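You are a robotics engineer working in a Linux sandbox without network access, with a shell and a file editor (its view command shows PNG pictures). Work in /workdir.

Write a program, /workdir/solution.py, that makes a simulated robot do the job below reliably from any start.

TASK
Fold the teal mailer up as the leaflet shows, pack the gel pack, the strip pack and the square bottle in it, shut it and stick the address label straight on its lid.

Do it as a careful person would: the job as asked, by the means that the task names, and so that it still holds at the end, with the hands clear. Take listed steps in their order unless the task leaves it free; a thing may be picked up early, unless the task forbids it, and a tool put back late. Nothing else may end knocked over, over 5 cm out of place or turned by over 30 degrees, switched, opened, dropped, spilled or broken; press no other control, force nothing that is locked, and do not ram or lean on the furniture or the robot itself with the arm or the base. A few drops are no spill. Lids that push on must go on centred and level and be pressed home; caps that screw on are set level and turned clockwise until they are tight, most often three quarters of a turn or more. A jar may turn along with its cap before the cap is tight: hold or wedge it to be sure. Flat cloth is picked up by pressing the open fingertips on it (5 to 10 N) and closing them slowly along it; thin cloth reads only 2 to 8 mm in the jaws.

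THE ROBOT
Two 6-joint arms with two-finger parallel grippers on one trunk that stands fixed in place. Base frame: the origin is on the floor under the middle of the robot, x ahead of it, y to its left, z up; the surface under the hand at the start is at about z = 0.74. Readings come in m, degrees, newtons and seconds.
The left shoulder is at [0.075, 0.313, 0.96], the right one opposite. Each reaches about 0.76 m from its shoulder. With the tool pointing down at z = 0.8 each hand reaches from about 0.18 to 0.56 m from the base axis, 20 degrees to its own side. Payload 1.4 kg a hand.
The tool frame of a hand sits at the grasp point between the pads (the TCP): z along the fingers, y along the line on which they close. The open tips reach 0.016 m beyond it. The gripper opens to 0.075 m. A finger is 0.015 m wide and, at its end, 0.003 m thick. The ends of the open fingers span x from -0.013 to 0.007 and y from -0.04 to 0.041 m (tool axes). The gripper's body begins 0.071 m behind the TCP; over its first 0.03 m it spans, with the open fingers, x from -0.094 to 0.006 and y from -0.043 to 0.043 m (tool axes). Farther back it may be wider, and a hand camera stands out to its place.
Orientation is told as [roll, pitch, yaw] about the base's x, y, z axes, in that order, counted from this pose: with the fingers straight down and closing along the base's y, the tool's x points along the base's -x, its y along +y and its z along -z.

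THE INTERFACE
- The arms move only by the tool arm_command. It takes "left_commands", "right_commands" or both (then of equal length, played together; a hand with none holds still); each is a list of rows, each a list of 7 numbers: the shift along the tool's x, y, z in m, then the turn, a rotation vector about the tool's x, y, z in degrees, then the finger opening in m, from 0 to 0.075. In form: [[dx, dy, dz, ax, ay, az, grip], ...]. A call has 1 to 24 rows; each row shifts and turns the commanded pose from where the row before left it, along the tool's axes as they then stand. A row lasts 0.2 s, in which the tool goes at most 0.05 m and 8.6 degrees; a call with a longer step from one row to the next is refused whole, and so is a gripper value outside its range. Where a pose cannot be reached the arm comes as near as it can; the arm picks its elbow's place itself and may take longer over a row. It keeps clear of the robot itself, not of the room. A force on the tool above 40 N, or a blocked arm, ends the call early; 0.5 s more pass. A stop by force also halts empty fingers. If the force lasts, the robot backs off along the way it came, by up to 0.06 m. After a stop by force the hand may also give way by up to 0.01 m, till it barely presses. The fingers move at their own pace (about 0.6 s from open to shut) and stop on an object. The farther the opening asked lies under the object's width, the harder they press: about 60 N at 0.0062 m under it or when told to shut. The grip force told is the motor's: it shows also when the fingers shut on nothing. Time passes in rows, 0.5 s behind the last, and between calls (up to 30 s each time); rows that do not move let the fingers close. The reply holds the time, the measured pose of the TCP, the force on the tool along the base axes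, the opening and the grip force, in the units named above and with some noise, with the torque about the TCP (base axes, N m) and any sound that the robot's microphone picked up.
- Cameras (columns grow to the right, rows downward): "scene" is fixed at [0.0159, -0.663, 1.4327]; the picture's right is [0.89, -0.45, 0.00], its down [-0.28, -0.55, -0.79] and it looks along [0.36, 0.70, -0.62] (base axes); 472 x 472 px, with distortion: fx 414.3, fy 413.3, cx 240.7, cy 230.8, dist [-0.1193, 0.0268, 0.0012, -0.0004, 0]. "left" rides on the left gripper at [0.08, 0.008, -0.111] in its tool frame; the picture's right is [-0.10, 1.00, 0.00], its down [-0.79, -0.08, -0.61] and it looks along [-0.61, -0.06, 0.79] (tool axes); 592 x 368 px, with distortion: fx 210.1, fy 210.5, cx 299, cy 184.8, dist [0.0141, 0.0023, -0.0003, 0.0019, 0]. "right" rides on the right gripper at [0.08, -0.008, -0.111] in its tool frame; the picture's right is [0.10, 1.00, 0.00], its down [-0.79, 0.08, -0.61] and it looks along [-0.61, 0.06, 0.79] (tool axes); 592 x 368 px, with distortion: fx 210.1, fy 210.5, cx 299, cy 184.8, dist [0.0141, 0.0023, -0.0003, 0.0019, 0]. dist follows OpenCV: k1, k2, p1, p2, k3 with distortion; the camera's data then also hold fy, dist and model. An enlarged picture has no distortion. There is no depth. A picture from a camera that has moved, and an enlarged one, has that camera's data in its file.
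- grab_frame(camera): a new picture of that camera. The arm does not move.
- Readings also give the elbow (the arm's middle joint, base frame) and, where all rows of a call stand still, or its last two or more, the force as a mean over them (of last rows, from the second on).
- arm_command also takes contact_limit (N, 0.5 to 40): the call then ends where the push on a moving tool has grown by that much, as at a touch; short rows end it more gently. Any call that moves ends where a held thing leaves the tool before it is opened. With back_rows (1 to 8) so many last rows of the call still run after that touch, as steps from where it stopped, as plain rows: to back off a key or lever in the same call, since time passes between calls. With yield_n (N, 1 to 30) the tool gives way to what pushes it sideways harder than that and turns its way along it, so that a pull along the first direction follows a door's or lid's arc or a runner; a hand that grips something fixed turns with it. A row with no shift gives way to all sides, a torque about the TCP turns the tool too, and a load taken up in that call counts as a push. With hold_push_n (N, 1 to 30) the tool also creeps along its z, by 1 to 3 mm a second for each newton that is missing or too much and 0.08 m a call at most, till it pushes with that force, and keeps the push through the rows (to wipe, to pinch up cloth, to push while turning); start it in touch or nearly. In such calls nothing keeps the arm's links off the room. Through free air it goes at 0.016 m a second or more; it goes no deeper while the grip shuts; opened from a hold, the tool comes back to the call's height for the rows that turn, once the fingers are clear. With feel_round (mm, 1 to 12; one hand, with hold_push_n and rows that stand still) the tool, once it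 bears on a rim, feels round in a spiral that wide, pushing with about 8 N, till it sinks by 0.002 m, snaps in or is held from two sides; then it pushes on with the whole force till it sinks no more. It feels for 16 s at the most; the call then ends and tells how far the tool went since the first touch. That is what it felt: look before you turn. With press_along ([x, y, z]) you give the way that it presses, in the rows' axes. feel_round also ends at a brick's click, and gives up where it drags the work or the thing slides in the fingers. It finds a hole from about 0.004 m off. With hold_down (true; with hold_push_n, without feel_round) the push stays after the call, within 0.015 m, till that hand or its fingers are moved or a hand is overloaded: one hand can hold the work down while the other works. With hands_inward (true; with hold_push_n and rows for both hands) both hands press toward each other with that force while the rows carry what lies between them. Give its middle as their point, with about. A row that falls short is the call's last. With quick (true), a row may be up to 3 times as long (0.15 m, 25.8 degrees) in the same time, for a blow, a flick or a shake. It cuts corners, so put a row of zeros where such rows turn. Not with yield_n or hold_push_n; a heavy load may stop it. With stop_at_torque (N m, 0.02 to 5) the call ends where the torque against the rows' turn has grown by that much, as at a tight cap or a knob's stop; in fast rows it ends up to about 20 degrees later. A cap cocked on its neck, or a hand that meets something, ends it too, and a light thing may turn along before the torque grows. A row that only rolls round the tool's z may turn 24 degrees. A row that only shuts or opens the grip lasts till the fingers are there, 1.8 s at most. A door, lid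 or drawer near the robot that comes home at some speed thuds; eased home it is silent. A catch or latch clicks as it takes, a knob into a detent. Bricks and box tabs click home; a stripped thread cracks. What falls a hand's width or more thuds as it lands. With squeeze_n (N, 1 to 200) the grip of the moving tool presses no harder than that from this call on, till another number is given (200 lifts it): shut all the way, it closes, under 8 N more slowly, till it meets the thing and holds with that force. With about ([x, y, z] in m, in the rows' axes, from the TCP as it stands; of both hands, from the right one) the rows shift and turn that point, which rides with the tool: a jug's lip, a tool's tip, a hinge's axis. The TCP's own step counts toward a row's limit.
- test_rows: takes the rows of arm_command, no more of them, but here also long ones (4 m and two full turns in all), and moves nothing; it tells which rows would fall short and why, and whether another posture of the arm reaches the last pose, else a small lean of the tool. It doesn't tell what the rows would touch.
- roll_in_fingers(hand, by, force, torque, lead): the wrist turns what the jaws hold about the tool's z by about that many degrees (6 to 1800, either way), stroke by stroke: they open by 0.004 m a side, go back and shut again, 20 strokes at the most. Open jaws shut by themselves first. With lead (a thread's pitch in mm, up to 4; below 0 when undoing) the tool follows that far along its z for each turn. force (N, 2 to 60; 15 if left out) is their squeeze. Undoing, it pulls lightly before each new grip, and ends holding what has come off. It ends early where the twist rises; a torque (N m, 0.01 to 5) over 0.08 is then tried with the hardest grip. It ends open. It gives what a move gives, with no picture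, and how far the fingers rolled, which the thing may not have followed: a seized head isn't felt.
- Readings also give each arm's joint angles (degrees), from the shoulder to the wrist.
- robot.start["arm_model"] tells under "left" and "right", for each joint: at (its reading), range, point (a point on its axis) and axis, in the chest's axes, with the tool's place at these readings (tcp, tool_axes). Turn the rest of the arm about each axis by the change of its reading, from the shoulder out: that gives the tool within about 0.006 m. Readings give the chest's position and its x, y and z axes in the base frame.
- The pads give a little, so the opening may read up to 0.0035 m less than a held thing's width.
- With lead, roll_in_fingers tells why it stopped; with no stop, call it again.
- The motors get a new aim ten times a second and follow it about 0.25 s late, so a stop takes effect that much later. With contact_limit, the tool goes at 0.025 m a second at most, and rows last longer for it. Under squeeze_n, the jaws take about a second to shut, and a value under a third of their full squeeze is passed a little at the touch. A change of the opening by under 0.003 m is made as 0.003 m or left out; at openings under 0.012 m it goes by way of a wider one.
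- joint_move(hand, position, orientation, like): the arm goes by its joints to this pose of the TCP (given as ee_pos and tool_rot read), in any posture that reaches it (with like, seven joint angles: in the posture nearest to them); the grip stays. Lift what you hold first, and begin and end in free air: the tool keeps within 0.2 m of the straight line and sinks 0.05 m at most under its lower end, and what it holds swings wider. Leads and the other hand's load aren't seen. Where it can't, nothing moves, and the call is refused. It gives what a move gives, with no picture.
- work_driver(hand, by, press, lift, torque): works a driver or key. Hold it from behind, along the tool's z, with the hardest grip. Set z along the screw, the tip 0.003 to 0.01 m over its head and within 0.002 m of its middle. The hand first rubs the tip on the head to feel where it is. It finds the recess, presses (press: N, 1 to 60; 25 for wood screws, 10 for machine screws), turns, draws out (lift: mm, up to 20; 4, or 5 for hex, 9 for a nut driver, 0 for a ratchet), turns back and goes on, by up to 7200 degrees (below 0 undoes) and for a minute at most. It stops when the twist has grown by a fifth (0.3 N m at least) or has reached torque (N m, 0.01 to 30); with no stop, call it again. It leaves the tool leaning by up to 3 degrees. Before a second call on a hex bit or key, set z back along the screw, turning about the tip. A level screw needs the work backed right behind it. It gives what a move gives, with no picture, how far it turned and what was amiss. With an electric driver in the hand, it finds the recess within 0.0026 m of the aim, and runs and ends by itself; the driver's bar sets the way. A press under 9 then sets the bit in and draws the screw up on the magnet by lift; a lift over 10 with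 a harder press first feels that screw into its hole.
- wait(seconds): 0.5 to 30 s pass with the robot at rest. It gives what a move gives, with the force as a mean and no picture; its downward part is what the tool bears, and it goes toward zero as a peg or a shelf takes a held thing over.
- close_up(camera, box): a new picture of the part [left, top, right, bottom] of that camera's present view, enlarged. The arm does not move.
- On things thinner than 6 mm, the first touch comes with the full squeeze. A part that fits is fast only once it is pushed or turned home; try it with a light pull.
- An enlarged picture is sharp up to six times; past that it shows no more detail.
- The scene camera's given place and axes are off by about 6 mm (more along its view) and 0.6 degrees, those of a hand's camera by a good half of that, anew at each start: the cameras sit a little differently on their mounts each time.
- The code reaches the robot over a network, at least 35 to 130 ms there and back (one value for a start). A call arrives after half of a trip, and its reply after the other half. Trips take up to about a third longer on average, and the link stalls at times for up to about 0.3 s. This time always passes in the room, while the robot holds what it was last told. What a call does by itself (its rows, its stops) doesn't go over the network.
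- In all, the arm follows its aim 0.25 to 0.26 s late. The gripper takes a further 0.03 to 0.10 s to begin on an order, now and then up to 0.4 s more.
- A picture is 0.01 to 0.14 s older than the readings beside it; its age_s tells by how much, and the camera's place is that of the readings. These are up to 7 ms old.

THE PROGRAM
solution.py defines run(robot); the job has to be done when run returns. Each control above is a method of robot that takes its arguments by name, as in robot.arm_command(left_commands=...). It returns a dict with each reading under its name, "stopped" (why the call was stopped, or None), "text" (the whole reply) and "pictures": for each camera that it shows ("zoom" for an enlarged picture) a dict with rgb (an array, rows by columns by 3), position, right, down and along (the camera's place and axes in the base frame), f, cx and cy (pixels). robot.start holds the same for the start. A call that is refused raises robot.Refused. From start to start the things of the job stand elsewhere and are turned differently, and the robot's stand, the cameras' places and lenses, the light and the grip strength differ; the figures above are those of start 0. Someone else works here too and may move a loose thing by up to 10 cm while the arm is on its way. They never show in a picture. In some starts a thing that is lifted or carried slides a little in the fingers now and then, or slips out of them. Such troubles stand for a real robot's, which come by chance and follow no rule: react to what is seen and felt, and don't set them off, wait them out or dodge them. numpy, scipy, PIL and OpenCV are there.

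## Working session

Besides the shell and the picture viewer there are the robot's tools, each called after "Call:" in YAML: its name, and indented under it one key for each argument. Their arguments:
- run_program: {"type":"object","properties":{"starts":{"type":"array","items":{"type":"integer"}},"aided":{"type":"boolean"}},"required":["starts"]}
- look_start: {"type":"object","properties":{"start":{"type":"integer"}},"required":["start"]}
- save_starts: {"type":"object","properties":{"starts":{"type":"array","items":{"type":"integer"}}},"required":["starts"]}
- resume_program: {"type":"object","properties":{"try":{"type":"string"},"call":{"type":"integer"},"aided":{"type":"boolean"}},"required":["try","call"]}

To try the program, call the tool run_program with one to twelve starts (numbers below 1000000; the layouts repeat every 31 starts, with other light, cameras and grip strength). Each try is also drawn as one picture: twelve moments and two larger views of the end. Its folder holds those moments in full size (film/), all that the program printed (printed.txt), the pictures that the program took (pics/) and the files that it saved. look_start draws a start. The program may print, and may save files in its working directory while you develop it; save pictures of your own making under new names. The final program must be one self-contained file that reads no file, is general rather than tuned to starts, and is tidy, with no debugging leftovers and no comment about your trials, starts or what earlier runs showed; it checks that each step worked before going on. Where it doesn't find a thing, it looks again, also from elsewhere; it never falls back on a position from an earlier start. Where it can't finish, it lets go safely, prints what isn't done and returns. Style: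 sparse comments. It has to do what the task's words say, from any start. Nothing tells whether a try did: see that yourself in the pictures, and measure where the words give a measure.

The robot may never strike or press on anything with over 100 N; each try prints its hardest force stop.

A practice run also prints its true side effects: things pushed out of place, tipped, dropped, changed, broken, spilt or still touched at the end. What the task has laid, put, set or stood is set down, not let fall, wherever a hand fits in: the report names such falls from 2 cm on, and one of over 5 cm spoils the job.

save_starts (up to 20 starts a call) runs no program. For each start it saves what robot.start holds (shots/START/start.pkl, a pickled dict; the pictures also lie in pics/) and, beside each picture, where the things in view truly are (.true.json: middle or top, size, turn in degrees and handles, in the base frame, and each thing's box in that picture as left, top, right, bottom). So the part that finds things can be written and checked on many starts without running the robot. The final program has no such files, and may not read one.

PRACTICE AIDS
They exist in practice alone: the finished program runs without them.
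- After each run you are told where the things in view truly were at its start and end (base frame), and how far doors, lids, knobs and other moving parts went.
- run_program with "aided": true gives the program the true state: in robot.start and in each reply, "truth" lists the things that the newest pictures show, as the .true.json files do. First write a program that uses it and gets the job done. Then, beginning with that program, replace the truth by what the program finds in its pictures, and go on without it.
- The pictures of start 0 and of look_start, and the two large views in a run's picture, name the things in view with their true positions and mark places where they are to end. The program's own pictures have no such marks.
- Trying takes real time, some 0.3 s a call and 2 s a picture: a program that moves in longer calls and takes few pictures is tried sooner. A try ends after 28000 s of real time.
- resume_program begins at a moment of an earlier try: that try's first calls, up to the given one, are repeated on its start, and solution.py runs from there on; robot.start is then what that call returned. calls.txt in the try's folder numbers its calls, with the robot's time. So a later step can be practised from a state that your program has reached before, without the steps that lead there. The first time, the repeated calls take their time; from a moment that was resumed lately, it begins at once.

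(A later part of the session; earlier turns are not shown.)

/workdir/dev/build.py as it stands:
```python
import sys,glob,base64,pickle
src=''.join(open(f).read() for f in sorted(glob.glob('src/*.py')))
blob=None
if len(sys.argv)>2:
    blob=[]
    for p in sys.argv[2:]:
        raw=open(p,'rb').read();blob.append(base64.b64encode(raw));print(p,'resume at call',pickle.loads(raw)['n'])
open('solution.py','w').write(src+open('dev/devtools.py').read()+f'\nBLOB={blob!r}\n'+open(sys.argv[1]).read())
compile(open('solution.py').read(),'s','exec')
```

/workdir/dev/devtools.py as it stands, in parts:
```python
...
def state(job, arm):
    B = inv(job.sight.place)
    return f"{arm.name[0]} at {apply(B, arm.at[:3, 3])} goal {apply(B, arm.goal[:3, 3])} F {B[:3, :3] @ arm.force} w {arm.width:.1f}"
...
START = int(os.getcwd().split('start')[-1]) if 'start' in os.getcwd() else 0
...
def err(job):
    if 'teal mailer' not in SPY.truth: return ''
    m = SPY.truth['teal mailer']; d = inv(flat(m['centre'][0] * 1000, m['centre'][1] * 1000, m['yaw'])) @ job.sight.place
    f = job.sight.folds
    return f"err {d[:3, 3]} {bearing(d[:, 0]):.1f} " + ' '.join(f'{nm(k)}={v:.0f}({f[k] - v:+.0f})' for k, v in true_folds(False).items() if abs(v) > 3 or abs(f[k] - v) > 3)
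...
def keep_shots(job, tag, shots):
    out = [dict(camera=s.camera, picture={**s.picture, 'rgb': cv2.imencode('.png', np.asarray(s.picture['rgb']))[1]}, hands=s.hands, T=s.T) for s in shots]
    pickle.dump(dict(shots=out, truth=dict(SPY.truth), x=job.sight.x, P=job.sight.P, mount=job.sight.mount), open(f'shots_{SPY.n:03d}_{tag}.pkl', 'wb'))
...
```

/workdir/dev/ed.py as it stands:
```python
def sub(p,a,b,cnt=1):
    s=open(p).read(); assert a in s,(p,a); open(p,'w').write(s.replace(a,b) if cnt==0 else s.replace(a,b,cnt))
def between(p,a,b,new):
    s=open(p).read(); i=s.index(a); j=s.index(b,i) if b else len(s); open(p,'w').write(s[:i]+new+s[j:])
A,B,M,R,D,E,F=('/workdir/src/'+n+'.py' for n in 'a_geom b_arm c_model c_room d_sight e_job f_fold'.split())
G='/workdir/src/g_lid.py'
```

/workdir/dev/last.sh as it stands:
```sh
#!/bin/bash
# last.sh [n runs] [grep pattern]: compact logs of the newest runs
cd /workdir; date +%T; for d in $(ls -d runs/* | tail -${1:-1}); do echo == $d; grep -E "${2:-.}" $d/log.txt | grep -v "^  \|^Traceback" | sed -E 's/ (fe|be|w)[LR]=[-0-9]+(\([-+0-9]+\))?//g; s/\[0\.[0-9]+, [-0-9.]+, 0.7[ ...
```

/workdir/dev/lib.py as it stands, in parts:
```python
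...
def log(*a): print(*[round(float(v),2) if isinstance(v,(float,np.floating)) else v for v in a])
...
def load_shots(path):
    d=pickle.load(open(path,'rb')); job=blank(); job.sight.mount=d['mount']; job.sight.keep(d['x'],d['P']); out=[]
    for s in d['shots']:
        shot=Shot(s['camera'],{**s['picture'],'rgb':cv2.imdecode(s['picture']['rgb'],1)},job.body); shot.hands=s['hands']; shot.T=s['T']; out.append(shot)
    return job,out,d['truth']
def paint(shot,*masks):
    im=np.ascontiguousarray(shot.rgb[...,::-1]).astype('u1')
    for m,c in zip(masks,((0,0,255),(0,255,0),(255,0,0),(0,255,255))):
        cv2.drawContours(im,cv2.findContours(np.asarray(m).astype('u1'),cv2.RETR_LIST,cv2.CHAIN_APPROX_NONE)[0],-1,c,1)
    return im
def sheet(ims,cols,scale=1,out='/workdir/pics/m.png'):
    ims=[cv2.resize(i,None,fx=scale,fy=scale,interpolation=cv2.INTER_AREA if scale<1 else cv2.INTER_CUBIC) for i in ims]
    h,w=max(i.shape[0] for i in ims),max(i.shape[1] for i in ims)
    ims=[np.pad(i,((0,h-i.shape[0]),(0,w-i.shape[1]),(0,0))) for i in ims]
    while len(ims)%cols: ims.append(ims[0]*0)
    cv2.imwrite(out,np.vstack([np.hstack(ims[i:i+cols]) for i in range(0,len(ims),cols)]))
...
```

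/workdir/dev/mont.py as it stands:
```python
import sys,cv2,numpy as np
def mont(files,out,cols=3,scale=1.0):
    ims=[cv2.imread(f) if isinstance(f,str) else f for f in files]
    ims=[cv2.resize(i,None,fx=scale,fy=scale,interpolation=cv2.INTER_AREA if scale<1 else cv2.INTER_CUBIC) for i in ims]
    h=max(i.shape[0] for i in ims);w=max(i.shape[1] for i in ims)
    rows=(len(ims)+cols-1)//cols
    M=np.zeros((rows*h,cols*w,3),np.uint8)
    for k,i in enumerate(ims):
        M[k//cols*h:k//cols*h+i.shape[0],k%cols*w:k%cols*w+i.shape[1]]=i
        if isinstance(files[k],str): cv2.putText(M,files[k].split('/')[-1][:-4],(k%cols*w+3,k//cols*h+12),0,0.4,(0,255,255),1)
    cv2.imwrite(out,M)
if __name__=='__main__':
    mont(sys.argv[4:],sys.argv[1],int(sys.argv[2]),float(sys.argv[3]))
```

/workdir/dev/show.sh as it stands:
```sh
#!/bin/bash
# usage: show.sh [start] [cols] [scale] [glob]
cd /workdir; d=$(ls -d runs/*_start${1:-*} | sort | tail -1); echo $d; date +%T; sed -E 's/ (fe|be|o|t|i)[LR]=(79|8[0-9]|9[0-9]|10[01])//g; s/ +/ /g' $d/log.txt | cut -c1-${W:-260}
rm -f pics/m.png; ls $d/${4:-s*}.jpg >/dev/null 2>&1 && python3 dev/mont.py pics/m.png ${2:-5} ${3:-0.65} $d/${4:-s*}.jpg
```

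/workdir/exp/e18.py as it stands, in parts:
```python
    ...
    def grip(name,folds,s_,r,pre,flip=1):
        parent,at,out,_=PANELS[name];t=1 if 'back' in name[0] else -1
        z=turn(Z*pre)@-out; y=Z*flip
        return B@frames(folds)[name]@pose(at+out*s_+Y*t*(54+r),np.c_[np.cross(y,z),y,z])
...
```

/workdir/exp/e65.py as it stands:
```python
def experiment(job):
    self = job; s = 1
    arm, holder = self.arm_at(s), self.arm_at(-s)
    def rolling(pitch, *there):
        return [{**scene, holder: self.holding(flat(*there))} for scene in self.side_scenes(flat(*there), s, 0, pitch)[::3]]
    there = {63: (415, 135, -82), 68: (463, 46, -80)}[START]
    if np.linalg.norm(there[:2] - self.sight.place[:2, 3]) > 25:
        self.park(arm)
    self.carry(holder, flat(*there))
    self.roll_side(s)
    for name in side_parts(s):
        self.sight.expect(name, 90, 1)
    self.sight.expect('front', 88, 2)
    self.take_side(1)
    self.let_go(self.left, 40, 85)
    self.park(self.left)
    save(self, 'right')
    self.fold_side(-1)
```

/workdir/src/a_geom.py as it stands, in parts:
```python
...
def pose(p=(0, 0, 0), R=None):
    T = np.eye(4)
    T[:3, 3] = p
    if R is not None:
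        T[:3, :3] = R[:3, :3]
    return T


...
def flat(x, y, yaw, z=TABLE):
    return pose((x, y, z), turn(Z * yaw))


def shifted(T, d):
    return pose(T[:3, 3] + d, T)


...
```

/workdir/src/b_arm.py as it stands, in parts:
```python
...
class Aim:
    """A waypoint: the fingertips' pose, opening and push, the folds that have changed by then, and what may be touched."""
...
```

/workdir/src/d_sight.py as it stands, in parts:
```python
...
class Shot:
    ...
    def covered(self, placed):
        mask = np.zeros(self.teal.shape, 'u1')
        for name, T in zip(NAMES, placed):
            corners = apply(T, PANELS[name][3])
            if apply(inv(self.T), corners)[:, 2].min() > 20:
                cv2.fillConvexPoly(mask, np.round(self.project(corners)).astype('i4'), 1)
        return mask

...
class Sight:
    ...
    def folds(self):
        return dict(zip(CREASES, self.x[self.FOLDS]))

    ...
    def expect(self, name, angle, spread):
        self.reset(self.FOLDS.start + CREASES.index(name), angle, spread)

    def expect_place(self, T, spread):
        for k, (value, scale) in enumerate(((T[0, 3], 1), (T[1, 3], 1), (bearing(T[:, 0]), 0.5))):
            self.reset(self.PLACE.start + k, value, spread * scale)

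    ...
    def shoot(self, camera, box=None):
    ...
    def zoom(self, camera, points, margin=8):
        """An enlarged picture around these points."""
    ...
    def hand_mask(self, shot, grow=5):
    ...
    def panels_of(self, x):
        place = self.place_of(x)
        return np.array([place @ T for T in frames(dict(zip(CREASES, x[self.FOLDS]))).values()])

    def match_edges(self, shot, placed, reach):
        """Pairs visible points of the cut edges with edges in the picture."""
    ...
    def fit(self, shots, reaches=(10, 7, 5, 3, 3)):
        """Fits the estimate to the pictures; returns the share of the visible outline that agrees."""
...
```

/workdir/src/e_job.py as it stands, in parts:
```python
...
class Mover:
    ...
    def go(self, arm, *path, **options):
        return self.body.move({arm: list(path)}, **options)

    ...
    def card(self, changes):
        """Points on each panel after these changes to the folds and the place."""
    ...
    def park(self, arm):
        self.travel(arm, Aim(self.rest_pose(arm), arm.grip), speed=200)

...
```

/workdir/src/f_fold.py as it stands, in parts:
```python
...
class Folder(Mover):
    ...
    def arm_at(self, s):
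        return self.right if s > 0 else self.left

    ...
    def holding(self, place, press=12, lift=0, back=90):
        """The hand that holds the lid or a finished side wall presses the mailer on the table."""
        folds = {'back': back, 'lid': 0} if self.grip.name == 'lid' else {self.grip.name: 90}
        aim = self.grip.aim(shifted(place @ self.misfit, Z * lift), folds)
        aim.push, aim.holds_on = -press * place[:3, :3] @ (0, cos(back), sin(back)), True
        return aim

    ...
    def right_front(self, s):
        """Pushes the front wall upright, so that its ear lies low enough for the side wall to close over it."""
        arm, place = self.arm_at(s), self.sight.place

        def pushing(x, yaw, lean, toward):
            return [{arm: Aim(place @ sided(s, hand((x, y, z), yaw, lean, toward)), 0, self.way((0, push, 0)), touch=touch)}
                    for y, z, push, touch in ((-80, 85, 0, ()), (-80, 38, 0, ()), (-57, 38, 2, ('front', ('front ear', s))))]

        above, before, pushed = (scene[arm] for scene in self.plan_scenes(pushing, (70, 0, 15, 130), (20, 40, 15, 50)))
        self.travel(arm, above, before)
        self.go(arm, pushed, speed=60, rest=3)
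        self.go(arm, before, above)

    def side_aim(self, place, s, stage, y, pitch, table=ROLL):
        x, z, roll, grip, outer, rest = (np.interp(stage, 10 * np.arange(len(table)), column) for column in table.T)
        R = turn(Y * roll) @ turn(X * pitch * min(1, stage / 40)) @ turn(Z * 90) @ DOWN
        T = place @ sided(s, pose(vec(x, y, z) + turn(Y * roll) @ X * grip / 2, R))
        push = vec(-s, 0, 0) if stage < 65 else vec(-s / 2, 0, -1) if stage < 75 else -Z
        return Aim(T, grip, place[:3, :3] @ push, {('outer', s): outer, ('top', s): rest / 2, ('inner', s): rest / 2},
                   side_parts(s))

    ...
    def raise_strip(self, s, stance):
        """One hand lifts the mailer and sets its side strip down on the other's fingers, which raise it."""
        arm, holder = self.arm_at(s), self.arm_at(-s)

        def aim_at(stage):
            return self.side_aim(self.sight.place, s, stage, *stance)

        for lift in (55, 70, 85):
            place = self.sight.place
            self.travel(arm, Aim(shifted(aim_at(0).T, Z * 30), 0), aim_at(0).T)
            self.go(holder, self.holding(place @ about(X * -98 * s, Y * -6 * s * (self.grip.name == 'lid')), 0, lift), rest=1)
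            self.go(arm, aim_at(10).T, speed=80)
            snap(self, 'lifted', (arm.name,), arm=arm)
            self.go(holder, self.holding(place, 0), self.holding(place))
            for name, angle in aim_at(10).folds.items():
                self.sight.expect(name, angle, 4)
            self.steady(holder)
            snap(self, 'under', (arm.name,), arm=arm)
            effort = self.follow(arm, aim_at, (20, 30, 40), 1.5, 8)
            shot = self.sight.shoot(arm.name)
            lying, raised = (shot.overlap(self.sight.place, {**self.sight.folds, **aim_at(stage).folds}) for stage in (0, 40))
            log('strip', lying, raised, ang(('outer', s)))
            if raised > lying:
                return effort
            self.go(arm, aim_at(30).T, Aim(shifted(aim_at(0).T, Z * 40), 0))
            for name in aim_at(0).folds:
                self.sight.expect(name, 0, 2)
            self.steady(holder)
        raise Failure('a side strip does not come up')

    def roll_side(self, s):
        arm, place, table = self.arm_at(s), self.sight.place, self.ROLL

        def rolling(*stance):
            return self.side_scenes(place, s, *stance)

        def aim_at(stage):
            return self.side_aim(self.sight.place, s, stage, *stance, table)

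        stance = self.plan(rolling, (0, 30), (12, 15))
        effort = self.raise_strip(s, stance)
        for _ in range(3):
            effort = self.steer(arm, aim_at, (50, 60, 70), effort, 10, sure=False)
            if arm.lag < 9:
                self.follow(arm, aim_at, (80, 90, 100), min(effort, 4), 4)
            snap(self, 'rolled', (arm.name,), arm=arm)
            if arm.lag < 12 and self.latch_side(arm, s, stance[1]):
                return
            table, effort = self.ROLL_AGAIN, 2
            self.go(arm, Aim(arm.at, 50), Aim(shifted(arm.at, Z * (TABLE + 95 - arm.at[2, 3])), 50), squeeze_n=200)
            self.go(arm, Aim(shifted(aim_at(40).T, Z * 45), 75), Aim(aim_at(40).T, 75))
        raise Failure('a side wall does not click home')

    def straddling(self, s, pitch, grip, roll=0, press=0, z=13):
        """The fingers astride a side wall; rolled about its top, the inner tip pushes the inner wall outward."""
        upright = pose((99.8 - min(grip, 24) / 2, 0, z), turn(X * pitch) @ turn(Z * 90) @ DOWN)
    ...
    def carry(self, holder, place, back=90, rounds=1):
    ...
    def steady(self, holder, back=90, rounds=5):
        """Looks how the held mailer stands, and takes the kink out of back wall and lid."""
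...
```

View /workdir/pics/m.png

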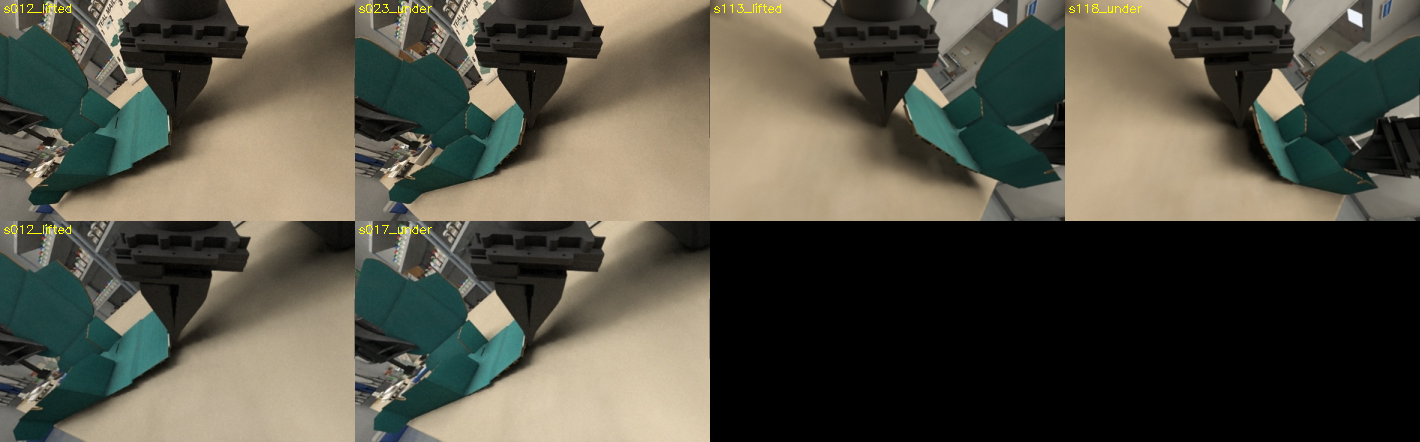

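```bash
cd /workdir && W=230 dev/show.sh 68 3 0.8; cat runs/106_start68/printed.txt | tail -3; grep -n "look\|plan\|ear\|pinch" runs/097_start68/log.txt | sed -n 20,70p | sed -E 's/ +/ /g' | cut -c1-200
```

```text
runs/106_start68
11:58:18
[8] look 0.54 [0. 0.] err [ 1. 10.6 0. ] -1.2 lid=10(-5)(-0) front=92(-8) back=76(+12)(+0) feL=-27(-2)
[8] plan rolling [-3. 34.] [ 31. 36. 125. 2. 4. 50.] 0.84 0r.casing:address label=2
[12] lifted [0.437, 0.052, 0.755] -78.0 t10 oR=1 back=72 oL=1 | r at [200. -2.5 7.2] goal [194. -2.6 11. ] F [-2.4 0.4 -0.5] w 0.0
[16] look 0.44 [-12. 0.] err [15.5 10.1 0. ] -1.7 lid=15(-14)(-0) front=92(-8) back=73(+15)(+0) feL=-27(-3) oR=4(+1)
[17] under [0.441, 0.053, 0.742] -79.0 t0 wL=1 iR=3 tR=3 lid=15 oR=4 back=73 oL=1 | r at [203.8 -21.3 6.3] goal [198.1 -20.7 10.8] F [-2. 0.3 0.3] w 0.0
[20] follow 40 -7.12 1.57 r at [142.4 -3.1 63.6] goal [147.8 -2.6 58.9] F [-2.5 1.1 -2.1] w 42.2
[21] strip 0.61 0.93 52
[22] steer 50 0 [ 4. 0.4 -2.2] 1.02 [ 0. 0.1 -0.3]
[25] steer 60 2 [ 1.8 -2.4 -3.1] 1.71 [-0. 1. -2.9]
[27] steer 70 1 [ 2. -2.7 -1. ] 2.84 [-0.6 0.5 -1.2]
[30] follow 100 14.77 4.0 r at [72.7 2.5 29.4] goal [87.5 -2.6 19. ] F [ 1.9 1.4 -6.7] w 34.7
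[31] rolled [0.441, 0.051, 0.741] -79.0 t0 wL=1 tR=46 lid=15 front=86 wR=1 | r at [72.7 2.5 29.4] goal [87.5 -2.6 19. ] F [ 1.9 1.4 -6.7] w 34.7
[35] steer 50 1 [ 3. -2.1 -2.7] 0.26 [ 0. 0.1 -0.2]
[36] steer 60 0 [ 0.1 -1.7 -2.3] 0.45 [ 0. 0.1 -0.5]
[37] steer 70 0 [-2.3 -1. 0.9] 0.43 [-0.3 -0.1 -0.1]
[40] follow 100 36.24 4.0 r at [65.2 -0.2 49.5] goal [87.5 -2.6 19. ] F [ 1.1 8.4 -17.3] w 41.1
[41] rolled [0.442, 0.051, 0.741] -79.0 t0 iR=105 tR=5 wL=1 feR=136 beR=125 lid=8 wR=1 front=85 | r at [65.2 -0.2 49.5] goal [87.5 -2.6 19. ] F [ 1.1 8.4 -17.3] w 41.1
[45] steer 50 1 [ 3.3 -1.2 -2.4] 0.33 [ 0. 0.3 -0.4]
[46] steer 60 0 [ 0.3 -1. -1.2] 0.31 [ 0. 0.1 -0.3]
[47] steer 70 0 [-1.2 -0. 0.6] 0.44 [-0.2 0.1 -0.1]
[50] follow 100 35.28 4.0 r at [69.1 3.5 49.9] goal [87.5 -2.6 19. ] F [ 0.4 7.9 -16.8] w 37.3
[51] rolled [0.443, 0.05, 0.741] -78.0 t0 tR=12 feR=124 beR=124 wR=1 lid=2 front=84 | r at [69.1 3.5 49.9] goal [87.5 -2.6 19. ] F [ 0.4 7.9 -16.8] w 37.3
[53] Traceback (most recent call last):
 File "solution.py", line 2673, in run
 experiment(restore(BLOB) if BLOB else Job(SPY))
 ~~~~~~~~~~^^^^^^^^^^^^^^^^^^^^^^^^^^^^^^^^^^^^^
 File "solution.py", line 2756, in experiment
 self.roll_side(s)
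 ~~~~~~~~~~~~~~^^^
 File "solution.py", line 1670, in roll_side
 raise Failure('a side wall does not click home')
<run_path>.Failure: a side wall does not click home

[53] real 166.94 cpu 2.75
EXC
68:[157] pinch -79.64 26.59 -68.27
70:[157] plan tucking [440. -12. -79.] [ 6. 14. 128. 12. 7. 50.] 0.0 
71:[162] look 0.68 [0. 0.] err [ 1.1 5.4 -0. ] 0.4 feR=-21(-6) feL=-27(-2) front=86(-1) back=70(+1) lid=8(-0)
72:[165] look 0.65 [0. 0.] err [0.6 4.6 0. ] 0.3 feR=-21(-6) feL=-27(-2) front=86(-1) back=76(+1) lid=4(-0)
73:[168] look 0.65 [0. 0.] err [0.8 5.2 0. ] 0.3 feR=-21(-6) feL=-27(-2) front=86(-1) back=78(+0)
74:[168] plan sweeping [ 28. 0. 160. 0. 150.] [ 16. 32. 106. 30. 14. 50.] 0.0 
77:[180] ear 1 -1 81
78:[183] look 0.63 [0. 0.] err [2.2 3.1 0. ] -0.3 feR=81(+1) feL=-27(-2) front=83(+2) back=77(-2) lid=2(+3)
79:[186] look 0.58 [0. 0.] err [2.1 3.2 0. ] -0.2 feR=81(-0) feL=-27(-2) front=83(+2) back=79(-3) lid=1(+4)
80:[189] look 0.63 [0. 0.] err [2.3 3.4 0. ] -0.1 feR=81(+0) feL=-27(-2) front=83(+1) back=82(-2)
81:[189] plan sweeping [ 38. 0. 180. 0. 146.] [ 16. 12. 216. 10. 8. 50.] 0.02 
84:[200] ear 1 1 85
85:[203] look 0.68 [0. 0.] err [1.2 4. 0. ] 0.1 feR=81(-0) beR=85(+0) feL=-27(-2) front=83(+1) back=91(-1)
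86:[203] plan pushing [ 70. 0. 15. 130.] [ 10. 70. 107. 50. 16. 50.] 0.0 
87:[206] SAVED ears1
88:[206] plan rolling [ 35. 463. 46. -80.] [ 21. 36. 152. 14. 5. 50.] 0.0 
89:[213] look 0.46 [0. 0.] err [ 1.4 11.2 0. ] -1.4 feR=80(-0) beR=85(+0) feL=-27(-2) front=92(-8) back=75(+14) lid=12(-12)
90:[213] plan rolling [-4. 33.] [ 32. 36. 125. 1. 5. 50.] 0.78 0r.casing:address label=1
91:[220] look 0.53 [0. 0.] err [1.3 9.6 0. ] -1.5 feR=80(-1) beR=85(+0) feL=-27(-3) front=92(-8) back=77(+8) lid=11(-8)
92:[223] look 0.47 [0. 0.] err [ 2. 10.2 0. ] -1.6 feR=80(-0) beR=85(+0) feL=-27(-3) front=92(-8) back=78(+11) lid=10(-12)
```

View /workdir/pics/m.png

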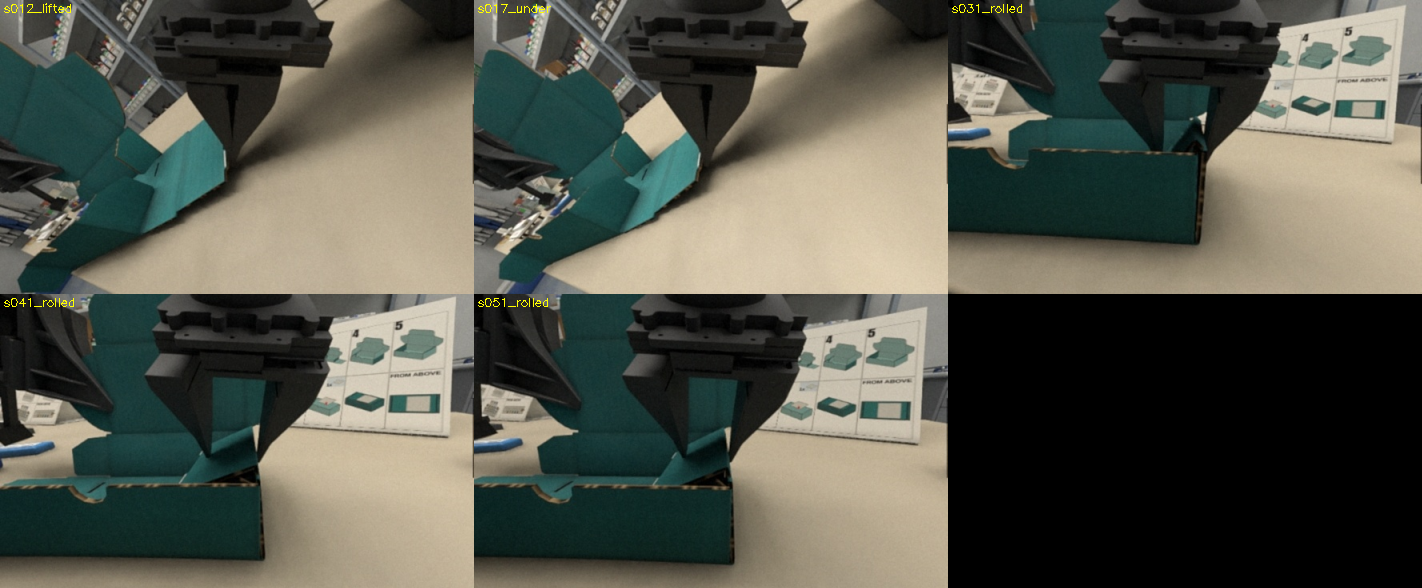

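```bash
cd /workdir && grep -h -A2 "SAVED ears1" runs/097*/log.txt | grep -o "front=[0-9]*([-+0-9]*)" | tr '\n' ' '; cat > /tmp/ed1.py <<'E'
exec(open('dev/ed.py').read())
sub(F,"""        self.go(arm, before, above)

""","""        self.go(arm, before, above)
        self.sight.expect('front', 90, 4)

""")
sub(F,"""        arm, holder = self.arm_at(s), self.arm_at(-s)

        def aim_at(stage):
            return self.side_aim(self.sight.place, s, stage, *stance)
""","""        arm, holder, by_lid = self.arm_at(s), self.arm_at(-s), self.grip.name == 'lid'

        def aim_at(stage):
            return self.side_aim(self.sight.place, s, stage, *stance)
""")
sub(F,"Y * -6 * s * (self.grip.name == 'lid')), 0, lift)","Y * -6 * s * by_lid), 0, lift + 15 * by_lid)")
sub(F,"""            self.go(arm, Aim(shifted(aim_at(40).T, Z * 45), 75), Aim(aim_at(40).T, 75))
""","""            self.go(arm, Aim(shifted(aim_at(40).T, Z * 45), 75), Aim(aim_at(40).T, 75))
            for name in aim_at(40).folds:
                self.sight.expect(name, 50, 12)
            self.steady(self.arm_at(-s))
""")
E
python3 /tmp/ed1.py; sed -i "s/    there = {63/    self.sight.expect('front', 90, 4)\n    there = {63/; s/    self.take_side(1)/    return/" exp/e65.py; python3 dev/build.py exp/e65.py runs/097_start63/state_ears1.pkl runs/097_start68/state_ears1.pkl
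```

```text
front=92(-8) front=92(-7) front=92(-9) front=92(-8) front=93(-9) front=92(-8) front=92(-6) front=92(-8) front=92(-6) front=92(-7) front=92(-11) front=92(-9) runs/097_start63/state_ears1.pkl resume at call 178
runs/097_start68/state_ears1.pkl resume at call 206
```

Call:
resume_program:
  try: "097_start68"
  call: 206
  aided: true

```text
start 68: the program ran to its end; ended at 659 s after 212 calls; force stops 0; side effects: wj mailer lid is still touched; wj mailer left dust is still touched; picture: runs/107_start68/film.png
truly, at the start (base frame, m): teal mailer middle [0.43, -0.058, 0.741], turned -93.0 degrees; gel pack middle [0.517, 0.254, 0.748], turned 119.0 degrees; teal mailer inside top [0.434, -0.059, 0.743], turned -93.0 degrees; strip pack middle [0.413, 0.264, 0.748], turned 61.0 degrees; square bottle middle [0.606, 0.359, 0.755], turned 9.0 degrees; address label middle [0.504, -0.37, 0.815], turned -95.0 degrees; teal mailer right inner wall middle [0.421, -0.25, 0.741], turned to 0.0 degrees (shut 90.0, open 0.0); label feeder middle [0.54, -0.374, 0.777], turned -95.0 degrees; teal mailer right wall top middle [0.422, -0.218, 0.741], turned to 0.0 degrees (shut 90.0, open 0.0); teal mailer right front ear middle [0.343, -0.173, 0.741], turned to -0.0 degrees (shut 90.0, open 0.0); teal mailer right outer wall middle [0.424, -0.186, 0.741], turned to -0.0 degrees (shut 90.0, open 0.0); manifold lid middle [0.443, 0.724, 0.765], turned -90.0 degrees; teal mailer right back ear middle [0.506, -0.181, 0.741], turned to 0.0 degrees (shut 90.0, open 0.0)
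truly, at the end (base frame, m): teal mailer middle [0.433, 0.04, 0.741], turned -77.0 degrees; gel pack middle [0.523, 0.446, 0.748], turned 120.0 degrees; teal mailer inside top [0.436, 0.041, 0.743], turned -77.0 degrees; strip pack middle [0.419, 0.496, 0.748], turned 60.0 degrees; square bottle middle [0.428, 0.373, 0.755], turned -1.0 degrees; address label middle [0.504, -0.37, 0.815], turned -95.0 degrees; teal mailer left lid wing middle [0.454, 0.156, 0.852], turned to -1.0 degrees (shut 90.0, open 0.0); teal mailer right wall top middle [0.464, -0.094, 0.788], turned to 35.4 degrees (shut 90.0, open 0.0); teal mailer right inner wall middle [0.459, -0.07, 0.804], turned to 70.6 degrees (shut 90.0, open 0.0); teal mailer right outer wall middle [0.46, -0.075, 0.763], turned to 47.6 degrees (shut 90.0, open 0.0); teal mailer left back ear middle [0.456, 0.167, 0.769], turned to 0.0 degrees (shut 90.0, open 0.0); teal mailer right front ear middle [0.423, -0.064, 0.771], turned to 81.7 degrees (shut 90.0, open 0.0); teal mailer right lid wing middle [0.504, -0.055, 0.852], turned to -0.5 degrees (shut 90.0, open 0.0); teal mailer right back ear middle [0.483, -0.047, 0.768], turned to 88.1 degrees (shut 90.0, open 0.0); teal mailer lid middle [0.479, 0.051, 0.852], turned to 1.6 degrees (shut 90.0, open 0.0); teal mailer left outer wall middle [0.403, 0.164, 0.742], turned to 0.4 degrees (shut 90.0, open 0.0)
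truly, parts that move: teal mailer right inner wall turns from 90 (shut) to 0 (open) degrees: 0 at the start, 0 to 124.6 on the way, 70.6 at the end; teal mailer right wall top turns from 90 (shut) to 0 (open) degrees: 0 at the start, 0 to 71.3 on the way, 35.4 at the end; teal mailer right front ear turns from 90 (shut) to 0 (open) degrees: -0 at the start, -0 to 95.8 on the way, 81.7 at the end; teal mailer right outer wall turns from 90 (shut) to 0 (open) degrees: -0 at the start, -0 to 90.8 on the way, 47.6 at the end; teal mailer right back ear turns from 90 (shut) to 0 (open) degrees: 0 at the start, 0 to 99.5 on the way, 88.1 at the end; teal mailer left lid wing turns from 90 (shut) to 0 (open) degrees: -0.7 at the start, -1.9 to 1.2 on the way, -1 at the end; teal mailer left back ear turns from 90 (shut) to 0 (open) degrees: 0 at the start, 0 to 0 on the way, 0 at the end; teal mailer lid turns from 90 (shut) to 0 (open) degrees: -1.5 at the start, -1.5 to 11.5 on the way, 1.6 at the end
EXC
```

```bash
cd /workdir && W=200 dev/last.sh 1 "look|lifted|under|strip|rolled|Fail|Error|pressed|follow 40"
```

```text
12:15:24
== runs/107_start68
[8] look 0.64 [0 0] err [0.7 4.3 0 ] 0.7 lid=11(-9) front=92(+1) back=75(+10)
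[12] lifted t17 lid=-1 oR=1 back=68 oL=1 | r at [198.8 1.7 7.6] goal [194 2.1 11 ] F [-1.9 0.5 -0 ] w 0.0
[16] look 0.55 [-6 0] err [8.5 3.9 0 ] 0.2 lid=11(-12) front=92(+1) back=77(+11) iR=4(+1) tR=4(-0) oR=6(+2)
[17] under t0 iR=4 tR=4 lid=11 oR=6 back=77 oL=1 | r at [206.2 -22.3 7.1] goal [201.2 -21.1 11 ] F [-1.8 0.6 0.4] w 0.0
[20] follow 40 -7.16 1.55 r at [141.1 0.8 61.6] goal [147.8 2.1 58.9] F [-1.7 0.3 -1 ] w 42.2
[21] strip 0.59 0.92 61
[31] rolled t0 iR=91 oR=88 tR=60 lid=11 front=86 back=77 | r at [77.1 0.8 20.7] goal [87.5 2.1 19 ] F [2 0.2 -3.8] w 35.5
[67] tab pressed o38.8 t35.4 i70.3 x98.92 at [85.9 -1.1 80.3] roll 0.2 F [0.5 -1.6 3.2] w0.0 tilt 0 0
[72] look 0.53 [0 0] err [1.8 -1.2 0 ] -1.0 lid=5(+6) front=86(+6) back=84(-6) iR=70(-19) tR=33(+14) oR=39(-0)
[75] look 0.6 [0 0] err [1.5 -1.1 0 ] -0.7 lid=2(+7) front=86(+6) back=88(-6) iR=70(-17) tR=33(+13) oR=39(-1)
[78] look 0.6 [0 0] err [1.3 -1.4 0 ] -0.4 lid=-0(+6) front=86(+6) back=92(-6) iR=70(-15) tR=33(+12) oR=39(-0)
[81] look 0.59 [0 0] err [0.5 -1.4 0 ] -0.2 lid=0(+6) front=86(+6) back=92(-6) iR=70(-14) tR=33(+11) oR=39(-0)
[84] look 0.58 [0 0] err [0.8 -1.7 0 ] -0.0 lid=0(+6) front=86(+6) back=93(-6) iR=70(-12) tR=33(+10) oR=39(-0)
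[96] rolled t0 iR=107 oR=88 tR=48 lid=2 front=85 back=92 | r at [84.6 0.1 17.5] goal [87.5 2.1 19 ] F [0.8 -0.1 -1.5] w 33.1
[134] tab pressed o45.0 t36.8 i73.5 x88.48 at [94.3 -3.9 76.8] roll 1.0 F [-0.1 -0.2 2.2] w0.0 tilt 0 0
[139] look 0.57 [0 0] err [1.2 -1.4 0 ] 0.1 lid=-1(+6) front=85(+7) back=92(-6) iR=70(-17) tR=35(+15) oR=45(-0)
[142] look 0.6 [0 0] err [1.1 -1.6 0 ] 0.2 lid=0(+6) front=85(+7) back=93(-6) iR=70(-16) tR=35(+13) oR=45(-0)
[145] look 0.6 [0 0] err [0.7 -2 0 ] 0.5 lid=1(+6) front=85(+7) back=93(-6) iR=70(-15) tR=35(+12) oR=45(-0)
[148] look 0.61 [0 0] err [1.4 -1.6 -0 ] -0.3 lid=2(+6) front=85(+7) back=93(-6) iR=70(-13) tR=35(+12) oR=45(-0)
[151] look 0.6 [0 0] err [0.8 -1.7 -0 ] -0.0 lid=2(+6) front=85(+7) back=93(-6) iR=70(-13) tR=35(+11) oR=45(-0)
[163] rolled t0 iR=75 tR=31 oR=76 lid=2 front=85 | r at [82.5 -4.4 54.5] goal [79 2.1 61.2] F [-4.8 1.9 4.5] w 53.3
[201] tab pressed o45.5 t37.7 i76.3 x86.36 at [91 -5.4 73.5] roll 0.2 F [0.8 -1 4.5] w0.0 tilt 0 0
[206] look 0.65 [0 0] err [0.7 -1.4 -0 ] 0.5 lid=-0(+6) front=85(+7) back=93(-6) iR=71(-18) tR=35(+17) oR=48(-0)
[209] look 0.66 [0 0] err [0.8 -1.6 -0 ] 0.5 lid=1(+6) front=85(+7) back=93(-6) iR=71(-17) tR=35(+16) oR=48(-0)
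[212] look 0.66 [0 0] err [0.9 -2 -0 ] 0.7 lid=2(+5) front=85(+7) back=93(-5) iR=71(-17) tR=35(+16) oR=48(-0)
<run_path>.Failure: a side wall does not click home
```

```bash
cd /workdir && cat dev/lib.py; cat > exp/e66.py <<'E'
def experiment(job):
    self = job; s = 1
    arm, holder = self.arm_at(s), self.arm_at(-s)
    self.sight.expect('front', 90, 4)
    there = {63: (415, 135, -82), 68: (463, 46, -80)}[START]
    if np.linalg.norm(there[:2] - self.sight.place[:2, 3]) > 25:
        self.park(arm)
    def keep(tag):
        shots = [self.sight.zoom('scene', np.vstack(list(self.card({}).values())), 12), self.sight.shoot('right')]
        keep_shots(self, tag, shots); log(tag, err(self), state(self, holder), 'misfit', self.misfit[:3, 3])
    keep('before')
    self.carry(holder, flat(*there))
    keep('carried')
    place = self.sight.place
    for dy in (-6, -12, -18, -24, -18):
        self.go(holder, self.holding(place @ pose(Y * dy)), rest=1)
        keep(f'pull{dy}')
E
python3 dev/build.py exp/e66.py runs/097_start63/state_ears1.pkl runs/097_start68/state_ears1.pkl
```

```text
import glob,pickle,sys
exec(''.join(open(f).read() for f in sorted(glob.glob('/workdir/src/*.py'))))
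np.set_printoptions(precision=1,suppress=True,linewidth=200)
def offline(path):
    d=pickle.load(open(path,'rb'));st=pickle.load(open('/workdir/shots/0/start.pkl','rb'))
    job=Job(type('R',(),dict(start=st)))
    vars(job).update({k: Pinch(*v[1:]) if isinstance(v, tuple) and v[:1] == ('Pinch',) else v for k, v in d['job'].items()}); vars(job.left).update(d['left']); vars(job.right).update(d['right'])
    job.sight.mount=d['mount'];job.sight.keep(d['x'],d['P']);return job
def log(*a): print(*[round(float(v),2) if isinstance(v,(float,np.floating)) else v for v in a])
def blank(x=450,y=0,yaw=-90,folds={}):
    job=Job(type('R',(),dict(start=pickle.load(open('/workdir/shots/0/start.pkl','rb')))))
    job.sight.expect_place(flat(x,y,yaw),1)
    for k,v in folds.items(): job.sight.expect(k,v,1)
    for a in (job.left,job.right): a.restart(job.rest_pose(a));a.read=a.wanted;a.grip=0
    return job
def layout(k):
    """A dry job on a layout, from the truth."""
    T=pickle.load(open('/workdir/dev/layouts.pkl','rb'))[k]; m=T['teal mailer']
    job=blank(m['centre'][0]*1000,m['centre'][1]*1000,m['yaw'])
    job.edge=200 if k in (4,7,8,17,18,20,21) else 250 if k in (0,5,22,23,24,27) else 350 if k in (6,12,14,15,28,29,30) else 300
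    for n in SIZES: job.note_thing(n,flat(T[n]['centre'][0]*1000,T[n]['centre'][1]*1000,T[n]['yaw'],TABLE+75*(n==LABEL)))
    job.things['border']=np.vstack([block((job.edge+460,),range(-250,250,12),(TABLE,)),block(range(job.edge+30,700,12),(590,),(TABLE,))])
    return job
def load_shots(path):
    d=pickle.load(open(path,'rb')); job=blank(); job.sight.mount=d['mount']; job.sight.keep(d['x'],d['P']); out=[]
    for s in d['shots']:
        shot=Shot(s['camera'],{**s['picture'],'rgb':cv2.imdecode(s['picture']['rgb'],1)},job.body); shot.hands=s['hands']; shot.T=s['T']; out.append(shot)
    return job,out,d['truth']
def paint(shot,*masks):
    im=np.ascontiguousarray(shot.rgb[...,::-1]).astype('u1')
    for m,c in zip(masks,((0,0,255),(0,255,0),(255,0,0),(0,255,255))):
        cv2.drawContours(im,cv2.findContours(np.asarray(m).astype('u1'),cv2.RETR_LIST,cv2.CHAIN_APPROX_NONE)[0],-1,c,1)
    return im
def sheet(ims,cols,scale=1,out='/workdir/pics/m.png'):
    ims=[cv2.resize(i,None,fx=scale,fy=scale,interpolation=cv2.INTER_AREA if scale<1 else cv2.INTER_CUBIC) for i in ims]
    h,w=max(i.shape[0] for i in ims),max(i.shape[1] for i in ims)
    ims=[np.pad(i,((0,h-i.shape[0]),(0,w-i.shape[1]),(0,0))) for i in ims]
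    while len(ims)%cols: ims.append(ims[0]*0)
    cv2.imwrite(out,np.vstack([np.hstack(ims[i:i+cols]) for i in range(0,len(ims),cols)]))
def off(*a): return ''
runs/097_start63/state_ears1.pkl resume at call 178
runs/097_start68/state_ears1.pkl resume at call 206
```

Call:
resume_program:
  try: "097_start68"
  call: 206
  aided: true

```text
start 68: the program ran to its end; ended at 393 s after 27 calls; force stops 0; side effects: wj mailer lid is still touched; wj mailer left dust is still touched; picture: runs/108_start68/film.png
truly, at the start (base frame, m): teal mailer middle [0.43, -0.058, 0.741], turned -93.0 degrees; gel pack middle [0.517, 0.254, 0.748], turned 119.0 degrees; teal mailer inside top [0.434, -0.059, 0.743], turned -93.0 degrees; strip pack middle [0.413, 0.264, 0.748], turned 61.0 degrees; square bottle middle [0.606, 0.359, 0.755], turned 9.0 degrees; address label middle [0.504, -0.37, 0.815], turned -95.0 degrees; teal mailer right inner wall middle [0.421, -0.25, 0.741], turned to 0.0 degrees (shut 90.0, open 0.0); label feeder middle [0.54, -0.374, 0.777], turned -95.0 degrees; teal mailer right wall top middle [0.422, -0.218, 0.741], turned to 0.0 degrees (shut 90.0, open 0.0); teal mailer right front ear middle [0.343, -0.173, 0.741], turned to -0.0 degrees (shut 90.0, open 0.0); teal mailer right outer wall middle [0.424, -0.186, 0.741], turned to -0.0 degrees (shut 90.0, open 0.0); manifold lid middle [0.443, 0.724, 0.765], turned -90.0 degrees; teal mailer right back ear middle [0.506, -0.181, 0.741], turned to 0.0 degrees (shut 90.0, open 0.0)
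truly, at the end (base frame, m): teal mailer middle [0.43, 0.034, 0.744], turned -81.0 degrees; gel pack middle [0.523, 0.446, 0.748], turned 120.0 degrees; teal mailer inside top [0.434, 0.035, 0.746], turned -81.0 degrees; strip pack middle [0.419, 0.496, 0.748], turned 60.0 degrees; square bottle middle [0.428, 0.373, 0.755], turned -1.0 degrees; address label middle [0.504, -0.37, 0.815], turned -95.0 degrees; teal mailer left lid wing middle [0.468, 0.153, 0.852], turned to -0.5 degrees (shut 90.0, open 0.0); teal mailer left back ear middle [0.465, 0.16, 0.769], turned to 0.0 degrees (shut 90.0, open 0.0); teal mailer lid middle [0.485, 0.046, 0.855], turned to -0.9 degrees (shut 90.0, open 0.0); teal mailer back wall middle [0.483, 0.043, 0.773], turned to 89.3 degrees (shut 90.0, open 0.0); teal mailer left outer wall middle [0.41, 0.16, 0.742], turned to 1.7 degrees (shut 90.0, open 0.0); teal mailer tuck flap middle [0.487, 0.048, 0.932], turned to -0.0 degrees (shut 90.0, open 0.0); teal mailer left front ear middle [0.349, 0.139, 0.769], turned to -27.3 degrees (shut 90.0, open 0.0); teal mailer left inner wall middle [0.4, 0.223, 0.742], turned to -0.0 degrees (shut 90.0, open 0.0); teal mailer front wall middle [0.378, 0.026, 0.773], turned to 92.3 degrees (shut 90.0, open 0.0); teal mailer right lid wing middle [0.502, -0.061, 0.858], turned to 0.6 degrees (shut 90.0, open 0.0)
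truly, parts that move: teal mailer right inner wall turns from 90 (shut) to 0 (open) degrees: 0 at the start, 0 to 0 on the way, 0 at the end; teal mailer right wall top turns from 90 (shut) to 0 (open) degrees: 0 at the start, 0 to 0 on the way, 0 at the end; teal mailer right front ear turns from 90 (shut) to 0 (open) degrees: -0 at the start, -0 to 80.5 on the way, 80.5 at the end; teal mailer right outer wall turns from 90 (shut) to 0 (open) degrees: -0 at the start, -0 to -0 on the way, -0 at the end; teal mailer right back ear turns from 90 (shut) to 0 (open) degrees: 0 at the start, 0 to 85 on the way, 85 at the end; teal mailer left lid wing turns from 90 (shut) to 0 (open) degrees: -0.7 at the start, -0.7 to -0.3 on the way, -0.5 at the end; teal mailer left back ear turns from 90 (shut) to 0 (open) degrees: 0 at the start, 0 to 0 on the way, 0 at the end; teal mailer lid turns from 90 (shut) to 0 (open) degrees: -1.5 at the start, -1.5 to 10.4 on the way, -0.9 at the end
```

```bash
cd /workdir && W=220 dev/last.sh 1; ls $(ls -d runs/* | tail -1)
```

```text
12:18:25
== runs/108_start68
[5] before err [1.2 4 0 ] 0.1 front=92(-2) back=92(-1) l at [-78.7 52.4 85.5] goal [-75.5 50.1 86.1] F [6.3 2.9 -15.3] w 2.2 misfit [5.5 -1.7 0 ]
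[10] look 0.65 [0 0] err [0 4.3 0 ] 0.6 lid=10(-8) front=92(+1) back=76(+10)
[12] carried err [0 4.3 0 ] 0.6 lid=10(-8) front=92(+1) back=76(+10) l at [-83.5 71.8 83.5] goal [-83.6 79.2 86.1] F [4.5 4.1 -15.1] w 2.2 misfit [-2.1 27.7 0 ]
[15] pull-6 err [0 4.3 0 ] 0.6 lid=10(-8) front=92(+1) back=77(+9) l at [-83.3 69.7 83.9] goal [-83.5 73 86.1] F [4.7 4 -15.3] w 2.2 misfit [-2.1 27.7 0 ]
[18] pull-12 err [1 4.2 0 ] 0.6 lid=7(-5) front=92(+1) back=81(+5) l at [-83.1 65.1 84.6] goal [-83.5 67 86.1] F [4.5 3.6 -15.5] w 2.2 misfit [-2.1 27.7 0 ]
[21] pull-18 err [1.2 5.2 0 ] 0.6 front=92(+1) back=86(-0) l at [-82.7 58.9 85.2] goal [-83.5 61 86.1] F [4.4 3.5 -15.5] w 2.2 misfit [-2.1 27.7 0 ]
[24] pull-24 err [1.2 5.2 0 ] 0.6 lid=-1(+3) front=92(+1) back=90(-4) l at [-83.7 55 85.6] goal [-83.5 55 86.1] F [5 3.4 -16 ] w 2.2 misfit [-2.1 27.7 0 ]
[27] pull-18 err [1.2 5.2 0 ] 0.6 lid=-1(+3) front=92(+1) back=89(-4) l at [-84.1 56.4 85.2] goal [-83.5 61 86.1] F [4.8 3.5 -15.7] w 2.2 misfit [-2.1 27.7 0 ]
[27] real 53.14 cpu 1.56
calls.txt
film
film.png
log.txt
pics
printed.txt
shots_005_before.pkl
shots_012_carried.pkl
shots_015_pull-6.pkl
shots_018_pull-12.pkl
shots_021_pull-18.pkl
shots_024_pull-24.pkl
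shots_027_pull-18.pkl
solution.py
```

```bash
cd /workdir && cat > /tmp/v1.py <<'E'
exec(open('dev/lib.py').read())
job,shots,truth=load_shots('runs/108_start68/shots_012_carried.pkl')
S=job.sight
ims=[]
for shot in shots:
    shot.masked=S.hand_mask(shot); placed=S.panels_of(S.x)
    im=paint(shot,shot.covered(placed),shot.masked)
    k,local,found,n,shown=S.match_edges(shot,placed,14)
    for p in found: cv2.circle(im,tuple(int(v) for v in p),1,(0,255,255),-1)
    ims.append(im)
sheet(ims,2,1.4)
for spread in (7,14):
    job,shots,truth=load_shots('runs/108_start68/shots_012_carried.pkl');S=job.sight
    S.expect('back',85,spread);S.expect('lid',4,spread);S.expect_place(S.place,7)
    print(S.fit(shots,(14,10,6,4,3)),S.folds['back'],S.folds['lid'],S.place[:2,3])
job,shots,truth=load_shots('runs/108_start68/shots_012_carried.pkl');S=job.sight
S.expect('back',74,7);S.expect('lid',12,7);S.expect_place(S.place,7)
print(S.fit(shots,(14,10,6,4,3)),S.folds['back'],S.folds['lid'],S.place[:2,3])
E
rm -f pics/m.png; python3 /tmp/v1.py
```

```text
0.6666666666666666 84.72532743982673 9.56377115274085 [435.3  33.5]
0.6558823529411765 85.32550047147683 2.787463768641095 [435.2  33.6]
0.6695652173913044 83.7647566435918 12.212373656311769 [435.2  33.5]
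```

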